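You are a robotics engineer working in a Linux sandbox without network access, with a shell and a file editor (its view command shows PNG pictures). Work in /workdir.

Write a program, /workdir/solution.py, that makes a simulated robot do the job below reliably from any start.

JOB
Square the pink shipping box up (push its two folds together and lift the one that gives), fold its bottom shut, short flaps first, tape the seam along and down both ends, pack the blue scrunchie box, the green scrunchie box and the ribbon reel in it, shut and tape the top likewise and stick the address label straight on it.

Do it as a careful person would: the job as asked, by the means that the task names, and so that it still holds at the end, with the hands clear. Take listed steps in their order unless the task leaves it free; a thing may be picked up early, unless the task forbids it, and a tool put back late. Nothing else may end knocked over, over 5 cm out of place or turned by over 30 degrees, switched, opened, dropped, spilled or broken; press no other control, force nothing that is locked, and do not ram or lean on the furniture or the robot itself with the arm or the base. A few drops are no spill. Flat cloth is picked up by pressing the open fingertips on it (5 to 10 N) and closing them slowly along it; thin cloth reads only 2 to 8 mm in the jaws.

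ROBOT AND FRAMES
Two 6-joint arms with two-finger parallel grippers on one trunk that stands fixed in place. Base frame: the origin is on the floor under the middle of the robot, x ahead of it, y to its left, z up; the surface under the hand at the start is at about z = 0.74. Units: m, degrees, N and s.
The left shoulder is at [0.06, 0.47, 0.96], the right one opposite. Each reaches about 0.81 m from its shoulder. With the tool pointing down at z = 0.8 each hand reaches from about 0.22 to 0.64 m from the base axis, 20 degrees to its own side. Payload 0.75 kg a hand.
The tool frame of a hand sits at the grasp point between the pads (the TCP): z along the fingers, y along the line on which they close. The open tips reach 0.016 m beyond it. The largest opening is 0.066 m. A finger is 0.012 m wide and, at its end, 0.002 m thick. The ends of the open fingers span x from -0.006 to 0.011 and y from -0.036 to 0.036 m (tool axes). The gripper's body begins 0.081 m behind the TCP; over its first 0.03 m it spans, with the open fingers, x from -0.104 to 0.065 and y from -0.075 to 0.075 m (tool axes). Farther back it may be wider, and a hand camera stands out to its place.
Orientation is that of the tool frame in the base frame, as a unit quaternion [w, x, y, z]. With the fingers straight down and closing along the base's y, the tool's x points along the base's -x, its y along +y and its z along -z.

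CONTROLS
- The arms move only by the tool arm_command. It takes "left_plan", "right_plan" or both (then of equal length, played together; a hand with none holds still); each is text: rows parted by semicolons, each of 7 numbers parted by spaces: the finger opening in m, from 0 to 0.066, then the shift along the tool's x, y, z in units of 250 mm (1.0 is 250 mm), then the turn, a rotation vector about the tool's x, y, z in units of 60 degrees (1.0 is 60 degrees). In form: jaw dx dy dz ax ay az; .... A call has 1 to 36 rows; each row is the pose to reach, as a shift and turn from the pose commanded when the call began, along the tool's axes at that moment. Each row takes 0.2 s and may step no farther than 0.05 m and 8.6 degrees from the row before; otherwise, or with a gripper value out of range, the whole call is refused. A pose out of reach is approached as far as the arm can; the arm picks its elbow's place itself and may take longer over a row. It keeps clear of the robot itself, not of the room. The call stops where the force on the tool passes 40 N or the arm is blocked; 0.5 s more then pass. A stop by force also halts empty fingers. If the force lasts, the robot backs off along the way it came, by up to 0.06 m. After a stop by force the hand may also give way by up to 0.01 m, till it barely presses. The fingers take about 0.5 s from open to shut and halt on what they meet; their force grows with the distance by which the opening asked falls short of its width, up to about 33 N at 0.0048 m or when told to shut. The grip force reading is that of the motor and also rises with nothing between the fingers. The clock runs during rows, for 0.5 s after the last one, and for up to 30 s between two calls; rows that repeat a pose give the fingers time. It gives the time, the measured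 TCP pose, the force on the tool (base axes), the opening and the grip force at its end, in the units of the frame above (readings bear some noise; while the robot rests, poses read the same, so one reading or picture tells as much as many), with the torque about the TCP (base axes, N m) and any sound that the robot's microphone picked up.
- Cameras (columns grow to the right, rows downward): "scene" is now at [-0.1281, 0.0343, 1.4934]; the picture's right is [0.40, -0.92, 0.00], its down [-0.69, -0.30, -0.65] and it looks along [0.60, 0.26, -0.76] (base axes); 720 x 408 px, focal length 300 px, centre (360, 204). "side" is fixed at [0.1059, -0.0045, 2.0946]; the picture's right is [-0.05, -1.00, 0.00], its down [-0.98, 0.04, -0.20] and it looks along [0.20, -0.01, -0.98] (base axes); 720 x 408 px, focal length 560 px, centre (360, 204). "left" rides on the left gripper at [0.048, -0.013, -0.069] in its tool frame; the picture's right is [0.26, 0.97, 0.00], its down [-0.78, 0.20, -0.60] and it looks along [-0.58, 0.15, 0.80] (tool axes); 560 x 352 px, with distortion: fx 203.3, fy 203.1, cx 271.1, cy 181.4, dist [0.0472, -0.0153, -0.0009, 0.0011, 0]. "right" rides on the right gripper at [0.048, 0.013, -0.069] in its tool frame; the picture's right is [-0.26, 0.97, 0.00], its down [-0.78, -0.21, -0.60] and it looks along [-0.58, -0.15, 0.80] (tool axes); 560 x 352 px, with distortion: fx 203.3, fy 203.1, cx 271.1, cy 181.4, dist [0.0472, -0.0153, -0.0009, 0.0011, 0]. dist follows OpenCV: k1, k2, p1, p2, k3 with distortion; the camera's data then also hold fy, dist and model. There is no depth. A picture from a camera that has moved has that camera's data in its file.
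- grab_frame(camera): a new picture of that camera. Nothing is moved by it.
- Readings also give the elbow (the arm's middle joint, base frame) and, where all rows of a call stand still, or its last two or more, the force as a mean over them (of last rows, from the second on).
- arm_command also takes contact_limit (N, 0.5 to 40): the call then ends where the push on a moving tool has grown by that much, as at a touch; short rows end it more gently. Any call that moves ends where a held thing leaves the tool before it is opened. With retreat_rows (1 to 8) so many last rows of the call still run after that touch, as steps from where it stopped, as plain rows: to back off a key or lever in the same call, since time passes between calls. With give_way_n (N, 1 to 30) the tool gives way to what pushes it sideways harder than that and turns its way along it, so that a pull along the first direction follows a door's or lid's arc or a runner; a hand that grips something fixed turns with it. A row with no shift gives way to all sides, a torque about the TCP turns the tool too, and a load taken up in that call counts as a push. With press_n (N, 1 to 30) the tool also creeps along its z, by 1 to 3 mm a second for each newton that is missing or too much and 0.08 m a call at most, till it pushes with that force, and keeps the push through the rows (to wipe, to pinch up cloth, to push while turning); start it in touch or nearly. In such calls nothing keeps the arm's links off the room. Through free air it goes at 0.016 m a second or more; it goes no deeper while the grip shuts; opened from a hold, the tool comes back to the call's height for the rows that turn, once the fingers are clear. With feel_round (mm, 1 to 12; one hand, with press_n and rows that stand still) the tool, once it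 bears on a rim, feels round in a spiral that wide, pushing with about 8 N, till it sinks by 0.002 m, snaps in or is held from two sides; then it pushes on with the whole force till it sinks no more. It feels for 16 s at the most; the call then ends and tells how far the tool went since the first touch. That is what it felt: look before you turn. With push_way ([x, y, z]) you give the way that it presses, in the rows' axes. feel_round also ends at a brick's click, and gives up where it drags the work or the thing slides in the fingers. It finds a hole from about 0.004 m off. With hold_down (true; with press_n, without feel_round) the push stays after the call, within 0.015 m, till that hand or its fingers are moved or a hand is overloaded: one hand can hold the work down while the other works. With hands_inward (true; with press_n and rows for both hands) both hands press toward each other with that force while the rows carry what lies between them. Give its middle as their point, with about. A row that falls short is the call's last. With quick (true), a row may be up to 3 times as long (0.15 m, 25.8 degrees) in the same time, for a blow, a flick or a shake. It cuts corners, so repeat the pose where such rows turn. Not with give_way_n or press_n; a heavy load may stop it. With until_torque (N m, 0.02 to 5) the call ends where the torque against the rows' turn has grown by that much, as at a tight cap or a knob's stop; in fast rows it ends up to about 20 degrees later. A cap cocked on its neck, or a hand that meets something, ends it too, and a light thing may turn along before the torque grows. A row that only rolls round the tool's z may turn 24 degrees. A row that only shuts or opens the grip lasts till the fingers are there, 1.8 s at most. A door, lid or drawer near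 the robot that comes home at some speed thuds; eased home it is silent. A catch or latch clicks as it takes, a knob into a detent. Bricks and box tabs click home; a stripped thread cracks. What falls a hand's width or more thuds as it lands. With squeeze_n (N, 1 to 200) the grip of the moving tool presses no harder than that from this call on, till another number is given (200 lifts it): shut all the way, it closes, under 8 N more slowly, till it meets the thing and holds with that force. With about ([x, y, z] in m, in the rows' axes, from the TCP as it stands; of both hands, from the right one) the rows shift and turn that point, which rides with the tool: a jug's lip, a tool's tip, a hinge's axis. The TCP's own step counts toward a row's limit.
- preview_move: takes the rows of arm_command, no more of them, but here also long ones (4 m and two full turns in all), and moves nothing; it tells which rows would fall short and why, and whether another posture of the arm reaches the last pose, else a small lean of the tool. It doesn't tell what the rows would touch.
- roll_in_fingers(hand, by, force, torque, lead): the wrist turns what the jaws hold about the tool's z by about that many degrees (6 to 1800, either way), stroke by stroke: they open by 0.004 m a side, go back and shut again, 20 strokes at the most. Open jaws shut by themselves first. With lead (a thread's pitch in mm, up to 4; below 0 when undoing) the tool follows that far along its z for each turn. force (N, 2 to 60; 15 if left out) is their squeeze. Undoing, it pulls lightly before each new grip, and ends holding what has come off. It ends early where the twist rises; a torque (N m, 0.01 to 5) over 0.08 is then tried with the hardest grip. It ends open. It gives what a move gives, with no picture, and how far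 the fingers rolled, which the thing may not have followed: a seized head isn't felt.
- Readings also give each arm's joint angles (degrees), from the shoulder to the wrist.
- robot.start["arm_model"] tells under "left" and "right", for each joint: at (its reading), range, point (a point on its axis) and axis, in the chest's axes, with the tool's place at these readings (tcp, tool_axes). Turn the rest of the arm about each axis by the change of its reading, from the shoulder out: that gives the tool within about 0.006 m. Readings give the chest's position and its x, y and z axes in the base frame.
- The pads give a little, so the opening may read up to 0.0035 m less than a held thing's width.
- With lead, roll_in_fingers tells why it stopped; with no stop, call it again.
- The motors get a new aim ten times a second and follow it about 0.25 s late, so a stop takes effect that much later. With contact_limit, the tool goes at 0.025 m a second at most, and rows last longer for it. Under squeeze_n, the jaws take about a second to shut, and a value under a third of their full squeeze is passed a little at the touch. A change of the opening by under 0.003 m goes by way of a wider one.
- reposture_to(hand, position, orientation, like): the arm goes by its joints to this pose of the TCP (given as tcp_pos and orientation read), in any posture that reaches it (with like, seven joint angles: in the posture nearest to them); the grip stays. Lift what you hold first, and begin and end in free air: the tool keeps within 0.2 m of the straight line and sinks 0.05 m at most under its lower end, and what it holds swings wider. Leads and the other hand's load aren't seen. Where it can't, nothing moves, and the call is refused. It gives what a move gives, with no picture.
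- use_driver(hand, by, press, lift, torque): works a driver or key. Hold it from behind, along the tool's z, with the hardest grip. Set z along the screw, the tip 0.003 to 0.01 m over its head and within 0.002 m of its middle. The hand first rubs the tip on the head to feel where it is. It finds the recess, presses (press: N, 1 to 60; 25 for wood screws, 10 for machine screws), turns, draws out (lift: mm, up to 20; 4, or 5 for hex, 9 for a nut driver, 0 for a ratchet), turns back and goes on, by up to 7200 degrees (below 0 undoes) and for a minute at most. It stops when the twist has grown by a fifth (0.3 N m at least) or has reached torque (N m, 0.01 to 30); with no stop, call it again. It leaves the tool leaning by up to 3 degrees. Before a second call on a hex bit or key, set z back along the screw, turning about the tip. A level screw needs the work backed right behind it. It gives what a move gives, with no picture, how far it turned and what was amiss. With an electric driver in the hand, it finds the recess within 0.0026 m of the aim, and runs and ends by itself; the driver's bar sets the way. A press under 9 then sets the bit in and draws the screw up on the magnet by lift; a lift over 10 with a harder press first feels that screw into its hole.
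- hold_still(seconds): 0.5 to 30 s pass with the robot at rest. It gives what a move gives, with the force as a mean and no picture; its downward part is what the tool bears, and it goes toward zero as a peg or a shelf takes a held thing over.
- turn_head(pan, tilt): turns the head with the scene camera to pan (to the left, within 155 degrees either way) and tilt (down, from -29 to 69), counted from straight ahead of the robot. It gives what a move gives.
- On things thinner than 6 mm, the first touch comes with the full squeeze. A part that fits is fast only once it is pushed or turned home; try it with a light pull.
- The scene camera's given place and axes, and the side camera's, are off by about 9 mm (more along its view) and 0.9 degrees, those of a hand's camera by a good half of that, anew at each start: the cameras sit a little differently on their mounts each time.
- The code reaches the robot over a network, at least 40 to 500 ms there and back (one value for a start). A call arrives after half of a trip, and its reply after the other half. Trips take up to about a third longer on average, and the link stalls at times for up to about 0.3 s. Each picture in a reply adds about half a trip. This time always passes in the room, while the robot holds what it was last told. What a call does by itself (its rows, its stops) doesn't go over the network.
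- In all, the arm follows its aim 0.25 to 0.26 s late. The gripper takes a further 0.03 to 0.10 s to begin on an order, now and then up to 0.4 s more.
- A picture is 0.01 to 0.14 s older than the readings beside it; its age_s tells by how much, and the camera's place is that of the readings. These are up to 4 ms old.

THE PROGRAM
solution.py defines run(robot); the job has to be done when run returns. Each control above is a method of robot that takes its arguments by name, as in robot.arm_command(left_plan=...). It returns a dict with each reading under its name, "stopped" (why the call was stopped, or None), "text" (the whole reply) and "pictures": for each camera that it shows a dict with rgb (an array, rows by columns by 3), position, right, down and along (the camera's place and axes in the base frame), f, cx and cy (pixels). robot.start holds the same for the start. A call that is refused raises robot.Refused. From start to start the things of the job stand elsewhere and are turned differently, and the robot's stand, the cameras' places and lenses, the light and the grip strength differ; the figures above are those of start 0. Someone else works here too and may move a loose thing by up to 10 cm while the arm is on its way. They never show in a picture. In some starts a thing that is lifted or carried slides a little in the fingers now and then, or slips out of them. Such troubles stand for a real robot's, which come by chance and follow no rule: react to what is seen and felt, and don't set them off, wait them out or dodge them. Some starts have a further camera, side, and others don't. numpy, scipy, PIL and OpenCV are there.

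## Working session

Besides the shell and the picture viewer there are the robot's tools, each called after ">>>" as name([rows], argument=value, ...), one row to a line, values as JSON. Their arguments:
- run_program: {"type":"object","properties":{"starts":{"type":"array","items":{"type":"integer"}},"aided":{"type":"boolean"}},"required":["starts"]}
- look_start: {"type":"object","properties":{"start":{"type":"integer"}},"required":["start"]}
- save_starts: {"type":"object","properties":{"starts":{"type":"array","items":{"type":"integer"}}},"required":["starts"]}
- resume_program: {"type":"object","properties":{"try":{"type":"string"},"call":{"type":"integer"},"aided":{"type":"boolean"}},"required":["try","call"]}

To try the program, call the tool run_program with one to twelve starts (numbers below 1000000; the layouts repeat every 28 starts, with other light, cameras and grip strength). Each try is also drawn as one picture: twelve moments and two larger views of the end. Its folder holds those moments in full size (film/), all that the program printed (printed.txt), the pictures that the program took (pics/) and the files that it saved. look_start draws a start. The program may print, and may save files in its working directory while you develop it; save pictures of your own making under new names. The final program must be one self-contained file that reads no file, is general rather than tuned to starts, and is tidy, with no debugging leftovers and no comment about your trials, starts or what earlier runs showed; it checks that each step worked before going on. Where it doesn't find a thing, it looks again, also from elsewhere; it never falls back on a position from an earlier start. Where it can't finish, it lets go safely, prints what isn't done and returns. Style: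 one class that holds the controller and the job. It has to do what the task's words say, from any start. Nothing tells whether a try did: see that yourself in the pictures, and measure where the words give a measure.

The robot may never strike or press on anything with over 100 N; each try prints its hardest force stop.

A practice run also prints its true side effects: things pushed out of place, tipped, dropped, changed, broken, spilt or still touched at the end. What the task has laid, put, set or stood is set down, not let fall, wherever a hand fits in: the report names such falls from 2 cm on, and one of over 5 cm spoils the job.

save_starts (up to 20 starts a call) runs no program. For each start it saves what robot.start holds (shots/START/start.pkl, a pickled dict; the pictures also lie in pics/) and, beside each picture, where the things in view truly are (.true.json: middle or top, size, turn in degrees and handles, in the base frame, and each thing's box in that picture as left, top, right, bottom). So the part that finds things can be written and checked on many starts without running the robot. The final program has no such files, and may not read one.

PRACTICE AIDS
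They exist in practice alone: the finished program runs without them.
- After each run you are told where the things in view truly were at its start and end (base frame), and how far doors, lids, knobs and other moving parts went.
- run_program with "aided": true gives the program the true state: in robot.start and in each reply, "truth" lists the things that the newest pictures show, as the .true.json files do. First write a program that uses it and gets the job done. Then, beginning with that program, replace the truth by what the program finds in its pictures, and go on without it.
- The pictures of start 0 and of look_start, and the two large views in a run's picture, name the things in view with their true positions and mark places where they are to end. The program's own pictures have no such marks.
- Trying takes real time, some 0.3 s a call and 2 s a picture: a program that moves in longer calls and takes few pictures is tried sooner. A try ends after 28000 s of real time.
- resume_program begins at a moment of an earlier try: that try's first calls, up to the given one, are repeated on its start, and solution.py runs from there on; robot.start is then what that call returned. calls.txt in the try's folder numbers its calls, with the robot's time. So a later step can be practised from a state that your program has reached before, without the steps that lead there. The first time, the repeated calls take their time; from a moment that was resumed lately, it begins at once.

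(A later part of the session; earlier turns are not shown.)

```bash
cd /workdir/dev; cat p2_ctl.py p3_look.py
```

```text
class Packer:
    def __init__(self, robot):
        self.robot = robot
        self.last = robot.start
        self.offset = {h: np.zeros(6) for h in HANDS}  # true joint angles less the readings
        self.trim = {h: np.zeros((2, 6)) for h in HANDS}  # learnt lag of each joint, going down and up
        self.way = {h: np.zeros(6) for h in HANDS}  # which way each joint last went, -1 to 1
        self.carried = {h: None for h in HANDS}
        self.jaw = {h: OPEN for h in HANDS}
        self.force = {h: FREE for h in HANDS}  # the push that the tool is to exert
        self.contact = {h: TIP for h in HANDS}  # where it does so, in the tool frame
        self.joints = {h: self.read_joints(h) for h in HANDS}  # true angles aimed at
        self.sent = {h: self.read_pose(h) for h in HANDS}  # the pose that the robot was told
        self.unsure = set(HANDS)  # hands whose told pose is not exactly known
        self.heard = []
        self.error = {"left": np.zeros(12), "right": np.zeros(12), "scene": np.zeros(6)}  # see View.correct
        self.grey = {}
        self.things = {}  # name: x, y and yaw
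        self.walls = {"table": [(0.5, 0, 0, 2, 2, TABLE)], "platform": [(-0.11, 0, 0, 0.6, 2, 0.838)]}  # see gap_to
        self.missed = []  # poses in which the fingers failed to take an item
        self.edges = None  # the table's near x and left y
        self.leaflet = 0.53  # nothing tall stands nearer than this
        self.box = None  # the opened box's middle (x, y), its yaw and the angle between its walls
        self.upright = False
        self.flaps = np.zeros(4)  # see standing_carton
        self.gun_axes = self.gun_home = None  # the held gun's axes in the tool frame, and where it first lay
        self.pinch = None  # how the left hand holds the label, see label_grip

    # ------------------------------------------------------------------ arm control

    def read_joints(self, hand):
        """The joint angles as read; the tool's pose gives them with less noise."""
        q = np.delete(np.array(self.last[hand + "_joint angles"], float), 2)
        steady = inverse(hand, *self.read_pose(hand), q)
        return steady if steady is not None and np.abs(steady - q).max() < 0.6 else q

    def read_pose(self, hand):
        w, x, y, z = self.last[hand + "_orientation"]
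        return vec(*self.last[hand + "_tcp_pos"]), Rotation.from_quat([x, y, z, w]).as_matrix()

    def here(self, hand):
        """Where the tool truly is."""
        q = self.read_joints(hand)
        p, R = forward(hand, q + self.offset[hand])
        return p + self.read_pose(hand)[0] - forward(hand, q)[0], R

    def aim(self, hand):
        return forward(hand, self.joints[hand])

    def short(self, hand):
        """How far the tool lies off its aim: what it touches pushes it this way."""
        return self.here(hand)[0] - self.aim(hand)[0]

    def tip(self, hand):
        p, R = self.here(hand)
        return p + R @ TIP

    def span(self):
        return np.linalg.norm(self.tip("left") - self.tip("right"))

    def width(self, hand):
        return self.last[hand + "_gripper_width"]

    def command_for(self, hand, q, way, force):
        """The pose to ask for so that the soft joints come to the true angles q, and push with that force."""
        loads = joint_loads(hand, q, self.carried[hand])
        down, up = self.trim[hand]
        lag = SAG * loads - way * (DRAG + DRAG_PER_LOAD * np.abs(loads)) + (up + down + way * (up - down)) / 2
        asked = q - self.offset[hand] - lag + GIVE * joint_efforts(hand, q, force, self.contact[hand])
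        asked[2] = max(asked[2], 14.0)
        return forward(hand, asked)

    def reach(self, hand, p, R, like=None):
        q = inverse(hand, p, R, like)
        if q is None or not within_limits(q - self.offset[hand]):
            raise Unreachable(f"the {hand} hand cannot reach {np.round(p, 3)}")
        return q

    def play(self, tracks, **options):
        """Runs tracks (hand: list of true joint angles, opening and push) together. False if the robot stopped."""
        count = max(len(track) for track in tracks.values())
        state = {h: (self.sent[h], self.joints[h], self.way[h]) for h in tracks}
        rows = []
        for k in range(count):
            goal, parts = {}, 1
            for hand, track in tracks.items():
                q, jaw, force = track[min(k, len(track) - 1)]
                pose, before, way = state[hand][:3]
                way = np.clip(way + 6 * (q - before) / DRAG, -1, 1)
                goal[hand] = (self.command_for(hand, q, way, force), q, way, jaw, force)
                parts = max(parts, np.linalg.norm(goal[hand][0][0] - pose[0]) / 0.048,
                            np.linalg.norm(turn_of(pose[1].T @ goal[hand][0][1])) / 8.4)
            parts = int(np.ceil(parts))
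            for i in range(1, parts + 1):
                rows.append({h: (blend(state[h][0], goal[h][0], i / parts), *goal[h][1:]) for h in tracks})
            state = goal
        calls = int(np.ceil(len(rows) / 36))
        for k in range(calls):
            if not self.send(rows[k * len(rows) // calls:(k + 1) * len(rows) // calls], options):
                return False
        return True

    def send(self, rows, options):
        plans = {}
        for hand in rows[0]:
            p0, R0 = self.sent[hand]
            numbers = [(jaw, *(R0.T @ (p - p0) / 0.25), *(turn_of(R0.T @ R) / 60))
                       for (p, R), _, _, jaw, _ in (row[hand] for row in rows)]
            plans[hand + "_plan"] = "; ".join(" ".join(f"{x:.5f}" for x in row) for row in numbers)
        self.last = self.robot.arm_command(**plans, **options)
        for hand in rows[0]:
            self.sent[hand], self.joints[hand], self.way[hand], self.jaw[hand], self.force[hand] = rows[-1][hand]
        self.heard += re.findall(r"\w+", " ".join(re.findall(r"heard:(.*)", self.last["text"])))
        astray = [h for h in rows[0] if np.linalg.norm(self.short(h)) > 0.008 and f"{h} hand out of reach" in self.last["text"]]
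        for hand in rows[0] if self.last["stopped"] else astray:
            self.joints[hand] = self.read_joints(hand) + self.offset[hand]
            self.way[hand], self.force[hand] = np.zeros(6), FREE
            self.sent[hand] = self.read_pose(hand)
            self.unsure.add(hand)
        return not self.last["stopped"] and not astray

    def lines(self, ways, speed, turn):
        """Tracks for straight lines through (position, axes, opening, push); None or left out means unchanged."""
        now = {h: (*self.aim(h), self.jaw[h], self.force[h]) for h in ways}
        q = {h: self.joints[h] for h in ways}
        tracks = {h: [] for h in ways}
        for k in range(max(len(way) for way in ways.values())):
            goal, steps = {}, 1
            for hand, way in ways.items():
                given = (*(way[k] if k < len(way) else ()), None, None, None, None)
                goal[hand] = tuple(old if new is None else new for old, new in zip(now[hand], given))
                steps = max(steps, np.linalg.norm(goal[hand][0] - now[hand][0]) / (0.2 * speed),
                            np.linalg.norm(goal[hand][3] - now[hand][3]) / 4,
                            np.linalg.norm(turn_of(now[hand][1].T @ goal[hand][1])) / (0.2 * turn))
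            steps = int(np.ceil(steps - 1e-6))
            for hand in ways:
                for i in range(1, steps + 1):
                    q[hand] = self.reach(hand, *blend(now[hand], goal[hand], i / steps), q[hand])
                    tracks[hand].append((q[hand], goal[hand][2], now[hand][3] + i / steps * (goal[hand][3] - now[hand][3])))
            now = goal
        return tracks

    def go(self, left=None, right=None, speed=0.15, turn=36, **options):
        ways = {h: w if isinstance(w, list) else [w] for h, w in zip(HANDS, (left, right)) if w}
        return self.play(self.lines(ways, speed, turn), **options)

    def both(self, pairs, **options):
        return self.go(left=[pair[0] for pair in pairs], right=[pair[1] for pair in pairs], **options)

    def move(self, hand, p=None, R=None, jaw=None, **options):
        return self.go(**{hand: (p, R, jaw)}, **options)

    def shift(self, hand, by, **options):
        return self.go(**{hand: (self.aim(hand)[0] + by, None, None, FREE)}, **options)

    def grip(self, hand, jaw, **options):
        return self.play({hand: [(self.joints[hand], jaw, self.force[hand])] * 2}, **options)

    def clasp(self, hand, thinnest, thickest):
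        """Shuts the fingers; true if they hold something of the right width."""
        self.grip(hand, 0)
        if not thinnest < self.width(hand) < thickest:
            self.grip(hand, 0)
        return thinnest < self.width(hand) < thickest

    def carry(self, hand, name, thinnest, way, **options):
        if not self.go(**{hand: way}, **options) or self.width(hand) < thinnest:
            raise Failed(f"the {name} did not stay in the {hand} hand, or it met something")

    def learn(self, *hands):
        """After a move through free air: takes what each joint still lags into its trim."""
        for hand in hands:
            error = np.clip(self.read_joints(hand) + self.offset[hand] - self.joints[hand], -0.6, 0.6)
            self.trim[hand][0] += 0.6 * error * (self.way[hand] < -0.9)
            self.trim[hand][1] += 0.6 * error * (self.way[hand] > 0.9)

    def wait(self, seconds):
        self.last = self.robot.hold_still(seconds=seconds)

    def jump(self, hand, q):
        """Lets the robot go to these joint angles by itself, which also makes the told pose known."""
        way = np.clip(6 * (q - self.joints[hand]) / DRAG, -1, 1)
        pose = self.command_for(hand, q, way, FREE)
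        x, y, z, w = Rotation.from_matrix(pose[1]).as_quat()
        try:
            self.last = self.robot.reposture_to(hand=hand, position=pose[0].tolist(),
                                                orientation=[float(v) for v in (w, x, y, z)],
                                                like=np.insert(q - self.offset[hand], 2, 0).tolist())
        except self.robot.Refused:
            return False
        self.sent[hand], self.joints[hand], self.way[hand], self.force[hand] = pose, q, way, FREE
        self.unsure.discard(hand)
        return True

    def ease_off(self, hand):
        """After a stop: raises the arm a little, to a pose that is known."""
        self.jump(hand, self.read_joints(hand) + self.offset[hand] - vec(0, 1, 0, 0, 0, 0))

    # ------------------------------------------------------------------ ways through the room

    def room(self, hand, p, R, jaw=None, ignore=(), arms=()):
        """How far the hand in this pose keeps from everything, and from the arms named."""
        points = p + hand_points(hand, self.jaw[hand] if jaw is None else jaw) @ R.T
        if self.carried[hand]:
            points = np.vstack([points, p + self.carried[hand][2] @ R.T])
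        x, y, z = points.T
        gaps = [gap_to(wall, points) for name, walls in self.walls.items() if name not in ignore for wall in walls]
        for arm in arms:
            tcp, axes, elbow, wrist, _ = links(arm, self.joints[arm])
            gaps.append(cdist(points, tcp + hand_points(arm, self.jaw[arm]) @ axes.T).min(1) - 0.012)
            gaps.append(cdist(points, np.linspace(wrist, elbow, 9)).min(1) - 0.045)
        return float(np.min([*gaps, np.max([0.8 * (self.leaflet - x) + 0.5 * (z - TABLE), y - 0.06, z - 1.01], axis=0)]))

    def fits(self, hand, poses, raised=False, jaw=None, ignore=(), stretch=0.58):
        """The least room along these poses; below 0 also where the arm cannot follow them with ease."""
        try:
            q, least = self.posture(hand, *poses[0][:2], raised), 1.0
            for p, R, *_ in poses:
                before, q = q, self.reach(hand, p, R, q)
                far = np.linalg.norm(p - 0.2 * R[:, 2] - SHOULDER[hand])
                if far > stretch or np.abs(q - before).max() > 100 or not within_limits(q, 7) or abs(q[4]) < 6:
                    return -1.0
                least = min(least, self.room(hand, p, R, jaw, ignore))
            return least
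        except Unreachable:
            return -1.0

    def posture(self, hand, p, R, raised=False):
        """Joint angles for a pose, with the wrist bent down or raised."""
        return self.reach(hand, p, R, RAISED if raised else -RAISED)

    def sweep(self, hand, *postures):
        """The track through these joint angles with all joints turning evenly."""
        track, start = [], self.joints[hand]
        for q in postures:
            steps = int(np.ceil((np.abs(q - start) / (4.5, 4.5, 4.5, 7, 7, 8)).max() - 0.01))
            track += [(start + (q - start) * (i + 1) / steps, self.jaw[hand], FREE) for i in range(steps)]
            start = q
        return track or [(start, self.jaw[hand], FREE)]

    def route(self, hand, goal, resting):
        """A track to the joint angles goal that keeps clear of everything, rising on the way as far as needed."""
        ends = [(*forward(hand, q), q) for q in (self.joints[hand], goal)]
        rooms = [self.room(hand, p, R, arms=resting) for p, R, _ in ends]
        options = []
        for rise, inward, roll_first in product(np.arange(0, 0.29, 0.04), (0, 0.5), (0, 0.5, -0.5)):
            level = min(p[2] for p, _, _ in ends) + rise
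            over = [inverse(hand, p + max(level - p[2], 0) * (UP + inward * unit((SHOULDER[hand] - p) * (1, 1, 0))), R, q)
                    for p, R, q in ends]
            if any(q is None or not within_limits(q - self.offset[hand]) for q in over):
                continue
            middle = over[0] + (over[1] - over[0]) * (0.5 + roll_first * vec(0, 0, 0, 1, -1, 0))
            track = self.sweep(hand, over[0], middle, over[1], goal)
            spare = 1.0
            for q, *_ in track:
                p, R = forward(hand, q)
                needed = min(0.025, *(room + 0.3 * np.linalg.norm(p - end[0]) for room, end in zip(rooms, ends)))
                spare = min(spare, self.room(hand, p, R, arms=resting) - needed)
            if spare > -0.003:
                return track
            options.append((spare, len(options), track))
        return max(options)[2] if options else self.sweep(hand, goal)

    def travel(self, **goals):
        """Takes hands through free air to these joint angles."""
        for attempt in range(3):
            for hand in self.unsure & set(goals):
                self.ease_off(hand)
            self.play({hand: self.route(hand, q, set(HANDS) - set(goals)) for hand, q in goals.items()})
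            off = {hand: np.abs(self.read_joints(hand) + self.offset[hand] - q) for hand, q in goals.items()}
            for hand in goals:
                if np.linalg.norm(self.short(hand)) < 0.01 and hand not in self.unsure and off[hand].max() > 25:
                    self.jump(hand, goals[hand])
            if all(np.linalg.norm(self.here(hand)[0] - forward(hand, q)[0]) < 0.012 for hand, q in goals.items()):
                return self.learn(*goals)
            self.unsure.update(goals)
        raise Failed("an arm does not get where it is sent")

    def bring(self, left=None, right=None, raised=False):
        """Takes hands through free air to these poses."""
        self.travel(**{hand: self.posture(hand, *pose[:2], raised) for hand, pose in zip(HANDS, (left, right)) if pose})

    def park(self, *hands):
        """Takes hands out of the scene camera's view of the table."""
        self.travel(**{h: self.posture(h, vec(0.27, -0.39 * MIRROR[h] - 0.02, 1.08), tool(-UP, x=vec(-1, 0, 0))) for h in hands})

    def withdraw(self, *hands):
        """Lets go, backs hands away from whatever they touch, and parks them."""
        for hand in hands:
            if 0.0008 < self.width(hand) and self.jaw[hand] == 0:
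                self.grip(hand, min(self.width(hand) + 0.016, OPEN))
            self.carried[hand] = None
            p, R = self.aim(hand)
            for away in (0.04 * UP - 0.05 * R[:, 2], -0.05 * R[:, 2]):
                if self.room(hand, p, R) < 0.03 and inverse(hand, p + away, R) is not None:
                    self.shift(hand, away, speed=0.08)
                    break
        self.park(*hands)
    # ------------------------------------------------------------------ looking

    def look(self, camera):
        picture = self.robot.grab_frame(camera=camera)["pictures"][camera]
        view = View(camera, picture, None if camera == "scene" else self.read_joints(camera))
        view.correct(self.error[camera])
        if camera not in self.grey:
            self.grey[camera] = np.median(view.table_grey(), axis=0)
        view.grey = self.grey[camera]
        return view

    def put_on_map(self, name, place):
        self.things[name], self.walls[name] = place, footprint(name, place)
        for x, y, yaw, length, width, _ in self.walls[name] if name in (*ITEMS, "flat box") else ():
            corners = brick(x, y, yaw, length, width, 0)
            self.leaflet = max(self.leaflet, corners[corners[:, 1] < -0.02, 0].max(initial=0) + 0.005)

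    def find(self, name, view):
        """Searches a view for a thing, and notes its place."""
        layers, region, yaws, least, parts = THINGS[name]
        guess, score = view.search(layers, region, yaws)
        if score >= least:
            reaches = (4, 3, 2) if view.name == "scene" else (12, 6, 3, 2)
            self.put_on_map(name, fit([(view, *part) for part in parts], guess, (0.008, 0.008, 6), reaches)[0])
        return score >= least

    def confirm(self, name, view, least=0.18):
        """Measures a thing from near by, where it was last seen or wherever the view shows it.
        Of a scrunchie box the two sides will do."""
        allowed = 0.0105 if name in ITEMS[:2] else 0.0028
        for attempt in range(2):
            place, doubt, agree = fit([(view, *part) for part in THINGS[name][4]], self.things[name], (0.01, 0.01, 6), (16, 8, 4, 2))
            if agree.mean() > least and np.linalg.norm(doubt[:2]) < allowed and (name == "reel" or doubt[2] < 2):
                self.put_on_map(name, place)
                return True
            if attempt or not self.find(name, view):
                return False

    def inspect(self, hand, name, poses):
        """Measures a thing with the hand's camera from the first of these poses that shows it well."""
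        poses = [pose for pose in poses if self.fits(hand, [pose], stretch=0.59) > 0] or poses[:1]
        for pose in poses:
            self.bring(**{hand: pose})
            if self.confirm(name, self.look(hand), 0.18 if pose is poses[-1] else 0.27):
                return
        raise Failed(f"the {name} is no longer where it was")

    def survey(self, *names, hands=HANDS):
        """Finds things with the scene camera; for what that misses, the hands' cameras look from above."""
        view = self.look("scene")
        missing = [name for name in names if not self.find(name, view)]
        if missing:
            self.park(*hands)
            view = self.look("scene")
            missing = [name for name in missing if not self.find(name, view)]
        for hand, x, y in (("left", 0.28, 0.2), ("left", 0.42, 0.1), ("right", 0.28, -0.15), ("right", 0.42, -0.4)):
            if missing and hand in hands:
                self.bring(**{hand: (vec(x, y, 1.04), tool(-UP, x=vec(-1, 0, 0)))})
                near = self.look(hand)
                missing = [name for name in missing if not self.find(name, near)]
                self.park(hand)
        if missing:
            raise Failed("cannot find the " + " and the ".join(missing))
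        return view

    def viewpoints(self, hand, target, count):
        """Postures, as unlike each other as may be, from which the hand's camera sees the flat box."""
        options = []
        for tilt, way, far, roll in product((8, 25, 42, 55), range(0, 360, 30), (0.24, 0.32, 0.4), range(0, 360, 30)):
            along = sin(tilt) * heading(way) - cos(tilt) * UP
            R = tool(along, x=heading(roll)) @ ry(10)
            p = target - far * along - R @ vec(0.048, 0, -0.069)
            q = inverse(hand, p, R)
            if (q is not None and 0.86 < p[2] < 1.12 and abs(q[3]) < 95 and 20 < q[4] < 112 and abs(q[5]) < 150
                    and 28 < q[2] < 130 and p[0] > 0.24 and MIRROR[hand] * p[1] < 0.12 and self.room(hand, p, R) > 0.06):
                options.append(q)
        options = np.array(options)
        chosen = [options[np.argmin(options[:, 5])]]
        while len(chosen) < count:
            apart = np.linalg.norm((options[:, None] - chosen) * (2, 2, 1.5, 1, 1.3, 0.7), axis=2).min(1)
            chosen.append(options[np.argmax(apart)])
        return sorted(chosen, key=lambda q: q[5])

    def calibrate(self, attempt):
        """Works out how far the joints and cameras are off, from pictures of the flat box and the fingertips."""
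        self.jaw.update(dict.fromkeys(HANDS, OPEN))
        self.take_stock()
        views = [self.look("scene")]
        before = self.things["flat box"]
        for hand in HANDS:
            for q in self.viewpoints(hand, vec(*before[:2], TABLE), 7):
                self.travel(**{hand: q})
                views.append(self.look(hand))
            self.park(hand)
            own = [view for view in views if view.name == hand]
            self.grey[hand] = np.median(np.vstack([view.table_grey() for view in own]), axis=0)
            for view in own:
                view.grey = self.grey[hand]
        self.survey("flat box")
        if np.abs((self.things["flat box"] - before) / (0.003, 0.003, 0.8)).max() > 1:
            raise Failed("the flat box was moved while the cameras measured it")
        part = {"left": slice(3, 15), "right": slice(15, 27), "scene": slice(27, 33)}

        def cameras(x):
            for view in views:
                view.correct(x[part[view.name]])

        def tips(view):
            return lambda x: fingertips(*forward(view.name, view.joints + x[part[view.name]][:6]))

        terms = [(view, *THINGS["flat box"][4][0]) for view in views] + [(view, dark, tips(view)) for view in views[1:]]
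        arm = (1.2, 0.7, 0.7, 3, 1.3, 1.3, 4, 4, 9, 0.5, 0.5, 0.5)
        x, _, agree = fit(terms, (*before, *np.zeros(30)), (0.012, 0.012, 1.5, *arm, *arm, 6, 6, 10, 0.6, 0.6, 0.6),
                          (36, 28, 20, 12, 6, 3, 2), cameras)
        if min(np.median(agree[1:8]), np.median(agree[8:15])) < 0.35:
            raise Failed("the cameras' pictures of the flat box do not agree")
        self.error = {camera: x[numbers] for camera, numbers in part.items()}
        for hand in HANDS:
            self.joints[hand] = self.joints[hand] + self.error[hand][:6] - self.offset[hand]
            self.offset[hand] = self.error[hand][:6]
        self.take_stock()

    def take_stock(self):
        """Maps the table and all that lies on it."""
        view = self.survey(*THINGS)
        self.edges = view.table_edges()
        self.walls["dresser"] = [(0.76, self.edges[1] + 0.43, 0, 0.8, 0.8, 0.865), (0.84, self.edges[1] + 0.46, 0, 0.8, 0.8, 1.33)]

    def see_box(self, shape, guess, spread, cameras=("scene",)):
        """Fits the opened box, given by its place and further numbers; searches round the guess if it is not there."""
        views = [self.look(camera) for camera in cameras]
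        best = None
        for shift in sorted(product((0, -1, 1), repeat=3), key=lambda s: np.abs(s).sum()):
            start = vec(*guess)
            start[:3] += np.multiply(shift, (0.06, 0.06, 22))
            x, _, agree = fit([(view, pink, shape) for view in views], start, spread, (12, 8, 5, 3, 2))
            if best is None or agree.mean() > best[1]:
                best = x, agree.mean()
            if best[1] > 0.6:
                break
        if best[1] < 0.3:
            raise Failed("the box does not look as it should")
        return best[0]

    def set_box(self, place):
        self.box = vec(*place)
        tall = self.rim() + FLAP * cos(min(self.flaps)) + 0.003
        self.walls["box"] = [(*place[:3], LONG + 2 * CARD + SHORT * abs(cos(place[3])), SHORT * sin(place[3]) + 2 * CARD, tall)]

    def see_standing(self, *cameras, doubt=1.0):
        """Measures the standing box; gives how far it lies from where it was thought to be."""
        was = self.box
        self.set_box(self.see_box(lambda place: standing_carton(place, self.upright, self.flaps), was,
                                  doubt * vec(0.01, 0.01, 3, 2), cameras or ("scene",)))
        return np.linalg.norm((self.box - was)[:3] * (1, 1, 0.002))

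    def rim(self):
        """The height of the standing box's long upper creases."""
        return 0.838 if self.upright else 0.912

    def frame(self):
        """The standing box's middle at the height of its rim, and its long and short axes."""
        return vec(*self.box[:2], self.rim()), heading(self.box[2]), heading(self.box[2] + 90)
```

```bash
cd /workdir/dev; cat p4_items.py p5_open.py
```

```text
    # ------------------------------------------------------------------ the things to pack

    def item_grip(self, name, place, side, hold, tilt):
        """Pose of a hand that holds an item across, leans over toward the bearing side and tilts across that."""
        m, (lean, off) = heading(side), hold
        R = turned(tilt * m) @ tool(-cos(lean) * UP - sin(lean) * m, x=m)
        tip = vec(*place[:2], 0.753) if name == "reel" else vec(*place[:2], 0.76 - 0.00025 * abs(tilt)) - off * m
        return tip - R @ TIP, R

    def item_grips(self, hand, name, place, holds, least=0.004):
        """The grips (side, hold, tilt) with which a hand can take an item at a place, each after its merit, best first."""
        found = []
        for side, hold in product(range(0, 360, 20) if name == "reel" else (place[2], place[2] + 180), holds):
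            for tilt in (0, -7, 7) if name == "reel" else (0, -7, 7, -15, 15):
                p, R = self.item_grip(name, place, side, hold, tilt)
                room = self.fits(hand, [(p, R), (p + 0.06 * UP, R)], jaw=0.06, ignore=(name, "table"), stretch=0.585)
                if room > least:
                    cost = 2e-5 * abs(self.posture(hand, p, R)[5]) + 1e-3 * HOLDS.index(hold) + 3e-4 * abs(tilt)
                    cost += 0.01 * sum(np.linalg.norm(p - q) < 0.015 and np.linalg.norm(turn_of(R.T @ S)) < 6 for q, S in self.missed)
                    found.append((min(room, 0.02) - cost, (side, hold, tilt)))
                if room > 0.012 or room == -1 and not tilt and name == "reel":
                    break
        return sorted(found, reverse=True)

    def packing_grips(self, name, place, least=0.004):
        """The grips with which the left hand can take an item when its turn comes to be packed."""
        walls = self.walls
        self.walls = {other: blocks for other, blocks in walls.items() if other not in ("flat box", *ITEMS[:ITEMS.index(name)])}
        if not self.upright:
            self.walls["box"] = [(*PACKING_PLACE, 2 * END + 0.006, SHORT + 0.013, 0.916)]
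        grips = self.item_grips("left", name, place, [PACKING], least)
        self.walls = walls
        return grips

    def in_the_way(self, name):
        """Whether an item lies where the box is worked on, or where it cannot be taken for packing."""
        return beside_work(item_rim(name, self.things[name])) < -0.005 or not self.packing_grips(name, self.things[name])

    def free_spots(self, name, low):
        """Free places for an item, at least low beside the work; those that leave most room for others come first."""
        near, left = self.edges
        spots, yaws = [], [0] if name == "reel" else (0, 90, 45, 135)
        for spot in product(np.arange(near + 0.032, 0.5, 0.011), np.arange(left - 0.036, low, -0.011), yaws):
            rim = item_rim(name, vec(*spot))
            if rim[:, 0].min() > near + 0.004 and rim[:, 1].max() < left - 0.008 and beside_work(rim) > low:
                gap = min(gap_to(wall, rim).min() for other, walls in self.walls.items() if other not in (name, "table") for wall in walls)
                if gap > 0.009:
                    spots.append((rim[:, 0].max() - 0.6 * min(rim[:, 1].min(), low + 0.12) - 0.5 * min(gap, 0.04), *spot))
        return [vec(*spot[1:]) for spot in sorted(spots)]

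    def landings(self, name, hand, hold, low):
        """Places where a hand can set an item down and the left one take it again: the worth, the place and the grip."""
        for spot in self.free_spots(name, low if hand == "left" else -0.11):
            ends = self.item_grips(hand, name, spot, [hold])
            later = ends and (self.packing_grips(name, spot) if hand == "left" else self.item_grips("left", name, spot, HOLDS[:3]))
            if later:
                yield min(ends[0][0], later[0][0], 0.006) - 1e-4 * abs(later[0][1][2]), spot, ends[0][1]

    def plan_removal(self, name, low):
        """A hand, a grip, and a free place with the grip there, which leaves room for the other items.
        The right hand only brings an item to where the left one can take it."""
        was = self.things[name]
        others = [other for other in ITEMS if other != name and other in self.things]
        waiting = [other for other in others if self.in_the_way(other)]
        del self.walls[name]
        wanted = [[item_rim(other, spot) for _, spot, _ in islice(self.landings(other, "left", PACKING, low), 24)] for other in waiting]
        options = []
        for least, hand in product((0.002, -0.005), HANDS):
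            for merit, grip in self.item_grips(hand, name, was, HOLDS, least)[:3]:
                for worth, spot, end_grip in self.landings(name, hand, grip[1], low):
                    self.put_on_map(name, spot)
                    if not any(self.in_the_way(other) for other in others if other not in waiting):
                        choice = [sum(gap_to(self.walls[name][0], rim).min() > 0.011 for rim in rims) for rims in wanted if rims]
                        crowding = sum(0.02 / (1 + count)**2 for count in choice) if hand == "left" else 0
                        options.append((min(merit, 0.006) + worth - crowding, -len(options), (hand, grip, spot, end_grip)))
                    del self.walls[name]
                    if options and options[-1][0] > min(merit, 0.006) + 0.005:
                        break
                if options and max(options)[0] > 0.011:
                    break
            if options or hand == "left" and least > 0 and self.item_grips(hand, name, was, HOLDS, least):
                break
        self.put_on_map(name, was)
        return max(options)[2] if options else None

    def take_item(self, hand, name, grip):
        """Takes an item and lifts it a little."""
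        seen = self.things[name]
        p, R = self.item_grip(name, seen, *grip)
        self.jaw[hand] = OPEN
        self.inspect(hand, name, [(p + 0.06 * UP, R), (p + 0.02 * UP - 0.07 * R[:, 2], R), (p + 0.12 * UP, R)])
        if np.linalg.norm(self.things[name][:2] - seen[:2]) > 0.015:
            raise Failed(f"the {name} has been moved")
        side = grip[0] + (0 if name == "reel" else wrap(self.things[name][2] - grip[0], 180))
        p, R = self.item_grip(name, self.things[name], side, *grip[1:])
        self.move(hand, p + 0.03 * UP, R, speed=0.08)
        self.learn(hand)
        down = self.go(**{hand: [(p + 0.009 * UP,), (None,), (None, None, 0.059), (p,)]}, speed=0.04)
        if not down or self.short(hand)[2] > 0.008 or not self.clasp(hand, 0.028, 0.058):
            self.missed.append((p, R))
            self.go(**{hand: [(None, None, OPEN)] * 2 + [(p + 0.06 * UP,)]})
            raise Failed(f"the fingers missed the {name}")
        level = self.item_grip(name, self.things[name], side, grip[1], 0)
        body = brick(*footprint(name, self.things[name])[0][:5], 0.034)
        self.carried[hand] = 0.04, TIP, (body - level[0]) @ level[1]
        del self.things[name], self.walls[name]
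        self.carry(hand, name, 0.02, [(p + 0.05 * UP,)], speed=0.08)

    def set_down(self, hand, name, spot, grip):
        p, R = self.item_grip(name, spot, *grip)
        p = p + 0.0006 * abs(grip[2]) * UP
        self.bring(**{hand: (p + 0.05 * UP, R)})
        self.carry(hand, name, 0.02, [(p + 0.012 * UP,), (p + 0.0005 * UP,)], speed=0.05)
        self.grip(hand, 0.061)
        self.carried[hand] = None
        self.shift(hand, 0.06 * UP, speed=0.1)
        self.put_on_map(name, spot)

    @contextmanager
    def holding(self, hand, name, grip):
        """Takes an item, and puts it back where the work with it fails."""
        was = self.things[name]
        try:
            self.take_item(hand, name, grip)
            yield
        except Failed:
            if self.carried[hand] and self.width(hand) > 0.02:
                self.set_down(hand, name, was, grip)
            raise

    def remove(self, name, hand, grip, spot, end_grip):
        if hand == "right":
            self.park("left")
        with self.holding(hand, name, grip):
            self.set_down(hand, name, spot, end_grip)
        if hand == "right":
            self.park(hand)

    def clear_table(self):
        """Moves the things to pack out of the way, to where the left hand can take them later; if need be, also others."""
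        moved = set()
        for _ in range(7):
            names = sorted(set(ITEMS) - moved, key=lambda name: (name == "reel", -self.things[name][1]))
            waiting = [name for name in names if self.in_the_way(name)]
            tries = [*product(waiting, [0]), *product([name for name in names if name not in waiting], [0]), *product(waiting, [-0.02])]
            plans = ((name, self.plan_removal(name, low)) for name, low in tries if waiting)
            name, plan = next(((name, plan) for name, plan in plans if plan), (None, None))
            if not plan:
                return
            self.remove(name, *plan)
            if plan[0] == "left":
                moved.add(name)

    # ------------------------------------------------------------------ opening the box

    def fold_poses(self, flat, heights, gaps, angle=0.0):
        """Poses of the shut fingers at the flat box's folds, the right one raised on its arc by angle.
        They lean so that a corner of their tips bears on each crease: only there does a push open the box."""
        e, n = heading(flat[2]), heading(flat[2] + 90)
        c, corner = vec(*flat[:2], TABLE), vec(-0.002, 0, 0.016)
        lean, aside = np.interp(angle, (24, 48), (21, 28)), np.interp(flat[2], (-110, -75), (0.4, 0.1))
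        left, right = tool(sin(lean) * e - cos(lean) * UP + aside * n, x=-e), tool(-sin(14) * e - cos(14) * UP, x=e)
        arc = SHORT * ((cos(angle) - 1) * e + sin(angle) * UP)
        return ((c - (0.18 + gaps[0]) * e + (0.011 * sin(lean) + heights[0]) * UP - left @ corner, left),
                (c + (0.18 + gaps[1]) * e + arc + (0.011 * sin(14) + heights[1]) * UP - right @ corner, right))

    def flap_grip(self, place, slant):
        """Pose of the right hand on the upper near flap of the opened box, as it lies, and the pose before that."""
        e, n = heading(place[2]), heading(place[2] + 90)
        p = vec(*place[:2], TABLE + 0.008) + SHORT * (cos(place[3]) * e + sin(place[3]) * UP) - 0.105 * n
        R = tool(cos(28) * heading(place[2] + 90 + slant) - sin(28) * UP, y=UP)
        return (p - 0.036 / cos(slant) * heading(place[2] + 90 + slant) + 0.003 * UP, R), (p, R)

    def flap_slant(self, place):
        """The room for the right hand at the opened box's flap, and the best slant to come in at."""
        return max((min(self.fits("right", self.flap_grip(place, slant), jaw=0.055, ignore=("flat box", "table")), 0.02)
                    - 1e-4 * abs(slant - 58), slant) for slant in (58, 50, 42))

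    def room_to_open(self, flat):
        """The least room that the hands have to open the flat box at this place and to take it up."""
        poses = zip(HANDS, *(self.fold_poses(flat, (0, 0), (gap, gap)) for gap in (0.012, -0.008)))
        room = min(self.fits(hand, way, jaw=0, ignore=("flat box", "table"), stretch=0.57) for hand, *way in poses)
        front = flat[:2] - 0.075 * heading(flat[2])[:2]
        return room if room < -0.01 else min(room, self.flap_slant(vec(*front, flat[2], 27))[0])

    def flat_gap(self, flat):
        """How far the flat box at this place keeps from other things and from the table's ends."""
        rim = [(u, v, 0.0) for u in np.linspace(-0.18, 0.18, 19) for v in np.linspace(-0.123, 0.123, 13)]
        rim = vec(*flat[:2], 0.75) + np.array(rim) @ rz(flat[2]).T
        gaps = [gap_to(wall, rim).min() for name, walls in self.walls.items() if name not in ("flat box", "table") for wall in walls]
        return min(*gaps, self.leaflet + 0.01 - rim[:, 0].max(), flat[0] - self.edges[0] - 0.09)

    def pressing(self, hand, touch, flat, height):
        """Pose of shut fingers over the flat box; touch says how far along and across it, and with what lean."""
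        along, across, lean = touch
        top = np.interp(along, (-0.15, -0.03), (0.7473, 0.7535))
        spot = vec(*flat[:2], top + height + 0.0055 * sin(lean)) + rz(flat[2]) @ vec(along, across, 0)
        home = unit((SHOULDER[hand] - spot) * (1, 1, 0))
        R = tool(-cos(lean) * UP - sin(lean) * home, x=home)
        return spot - R @ TIP, R, 0.0

    def flat_goal(self, yaws):
        """Where to slide the flat box so that both hands can work on it."""
        flat = self.things["flat box"]
        least = min(self.flat_gap(flat), 0.008)

        def merit(goal):
            gaps = [self.flat_gap(flat + part * (goal - flat)) - least for part in (0.3, 0.6)]
            crowding = min(self.flat_gap(goal) - 0.012, 0) + 0.5 * min(*gaps, 0)
            room = np.clip(self.room_to_open(goal), -0.05, 0.02) if crowding > -0.02 else -0.05
            return room + crowding - np.linalg.norm((goal - FLAT_PLACE) * (0.05, 0.05, 0.0004))

        return max((vec(*goal) for goal in product(np.arange(0.35, 0.45, 0.015), np.arange(-0.26, -0.05, 0.015), yaws)), key=merit)

    def slide_flat(self, touches, goal):
        """Slides the flat box under the fingertips of the hands whose touches (see pressing) are given."""
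        def poses(*steps):
            flat = self.things["flat box"]
            return {h: [self.pressing(h, touch, flat + part * (goal - flat), height) for part, height in steps] for h, touch in touches.items()}

        self.jaw.update(dict.fromkeys(touches, 0.0))
        self.bring(**{hand: way[0] for hand, way in poses((0, 0.05)).items()})
        if self.sees_flat(touches):
            self.go(**poses((0, 0.012), (0, -0.004), (0.33, -0.004), (0.67, -0.004), (1, -0.004), (1, 0.05)), speed=0.055)
            self.put_on_map("flat box", goal)
            if len(touches) == 2 and self.sees_flat(touches):
                return
        self.withdraw(*HANDS)
        self.survey("flat box")

    def sees_flat(self, hands):
        """Measures the flat box with these hands' cameras; true if it is about where it was thought to be."""
        was = self.things["flat box"]
        views = [self.look(hand) for hand in hands]
        place, _, agree = fit([(view, *THINGS["flat box"][4][0]) for view in views], was, (0.01, 0.01, 3), (24, 12, 6, 3, 2))
        if agree.mean() < 0.3 or np.linalg.norm(place[:2] - was[:2]) > 0.03:
            return False
        self.put_on_map("flat box", place)
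        return True

    def place_flat(self):
        """Slides the flat box to where it is opened; where the left hand cannot reach it, the right one draws it alone."""
        def within_reach(hand, touches):
            return (touch for touch in touches if self.fits(
                hand, [self.pressing(hand, touch, place, 0) for place in (flat, goal)], jaw=0, ignore=("flat box", "table")) > 0.004)

        for _ in range(5):
            flat = self.things["flat box"]
            goal = self.flat_goal(FLAT_PLACE[2] + vec(0, -7, 7))
            if abs(flat[2] - goal[2]) < 6 and self.room_to_open(flat) > min(0.012, self.room_to_open(goal) - 0.004):
                return
            left = next(within_reach("left", product([-0.15], [0], (10, 20, 30, 40))), None)
            if left:
                self.slide_flat({"left": left, "right": (0.06, 0, 0)}, goal)
            else:
                touches = product(np.arange(-0.12, 0.13, 0.03), (-0.035, 0, 0.035), (0, 20))
                touches = sorted(touches, key=lambda touch: swerve(flat, goal, touch))
                self.slide_flat({"right": next(within_reach("right", touches), touches[0])}, goal)

    def open_flat(self, attempt):
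        """Pushes the flat box's folds together and lifts the one that gives, so far that the box stays open."""
        push, height = ((15, 0.005), (20, 0.0035), (22, 0.006))[attempt % 3]
        self.survey("flat box", *ITEMS, "gun")
        self.clear_table()
        self.place_flat()
        self.save("c")
        self.jaw.update(left=0.0, right=0.0)
        self.bring(*self.fold_poses(self.things["flat box"], (0.05, 0.05), (0.01, 0.01)))
        if not self.sees_flat(HANDS):
            raise Failed("the flat box is no longer where it was")
        flat = self.things["flat box"]
        e = heading(flat[2])
        self.both([self.fold_poses(flat, (over, over), (0.007, 0.009)) for over in (0.015, -0.005)], speed=0.04)
        heights = vec(-0.005, self.short("right")[2] - 0.005 + height)

        def poses(gap, push, angle=0.0):
            left, right = self.fold_poses(flat, heights, (0.007, gap), angle)
            return (*left, 0.0, 0.6 * push * e), (*right, 0.0, -push * e)

        self.both([poses(0.009, 0), poses(0.005, 0)], speed=0.03)
        heights[1] -= self.short("right")[2]
        self.both([poses(-0.009, 0), poses(-0.009, push)], speed=0.03)
        before = self.span()
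        self.note("pushed")
        gave = self.both([poses(-0.009, push, angle) for angle in range(3, 25, 3)], speed=0.02) and 0.005 < before - self.span() < 0.02
        self.note("lifted %.1f" % (1e3 * (before - self.span())))
        if not gave:
            self.both([poses(-0.009, 4), poses(0.009, 0)], speed=0.06)
            raise Failed("the flat box's fold does not give")
        self.both([poses(-0.009, 8, angle) for angle in (33, 48, 60, 68)], speed=0.1)
        self.wait(4)
        self.note("raised")
        p = self.aim("right")[0]
        self.go(left=(None, None, None, FREE), right=[(p + 0.016 * e + 0.006 * UP, None, None, FREE), (p + 0.06 * e + 0.06 * UP,)], speed=0.05)
        self.shift("left", 0.1 * UP - 0.015 * e)
        self.walls["flat box"] = [(*flat, 0.36, 0.246, 0.82)]
        self.park(*HANDS)
        self.box = self.see_box(lying_carton, vec(*(flat[:2] - 0.075 * e[:2]), flat[2], 26), (0.015, 0.015, 4, 8))
        if self.box[3] < 15:
            raise Failed("the box has fallen flat again")

    def stand_up(self, attempt):
        """Takes the opened box by a bottom flap and stands it on its top flaps."""
        if attempt:
            self.box = self.see_box(lying_carton, self.box, (0.015, 0.015, 4, 4))
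        slant = self.flap_slant(self.box)[1]
        before, _ = self.flap_grip(self.box, slant)
        self.jaw["right"] = 0.055
        self.bring(right=(before[0] + 0.06 * UP, before[1]))
        self.box = self.see_box(lying_carton, self.box, (0.01, 0.01, 3, 3), ("scene", "right"))
        before, (p, R) = self.flap_grip(self.box, slant)
        self.go(right=[before, (p, R)], speed=0.06)
        if not self.clasp("right", 0.001, 0.012):
            self.go(right=[(None, None, 0.055)] * 2 + [before], speed=0.06)
            raise Failed("the fingers missed the bottom flap")
        self.note("flap w%.1f" % (1e3 * self.width("right")))
        place = vec(*STANDING_PLACE, self.box[3])
        e, n = heading(place[2]), heading(place[2] + 90)
        down = vec(*place[:2], TABLE + 0.226) + SHORT / 2 * heading(place[2] + place[3])
        hanging = tool(-cos(slant) * UP - sin(slant) * e, y=n)
        self.carry("right", "box", 0.001, [(p + 0.1 * UP,), (p + 0.16 * UP,), (down + 0.035 * UP, hanging)], speed=0.1, turn=25)
        self.note("hanging")
        self.carry("right", "box", 0.001, [(down - 0.003 * UP,)], speed=0.04)
        self.note("down")
        back = down - 0.06 * hanging[:, 2]
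        self.go(right=[(None, None, 0.03)] * 2 + [(back,), (back + 0.05 * UP,)], speed=0.08)
        del self.things["flat box"], self.walls["flat box"]
        self.set_box(place)
        self.park("right")
        self.see_standing(doubt=1.5)
```

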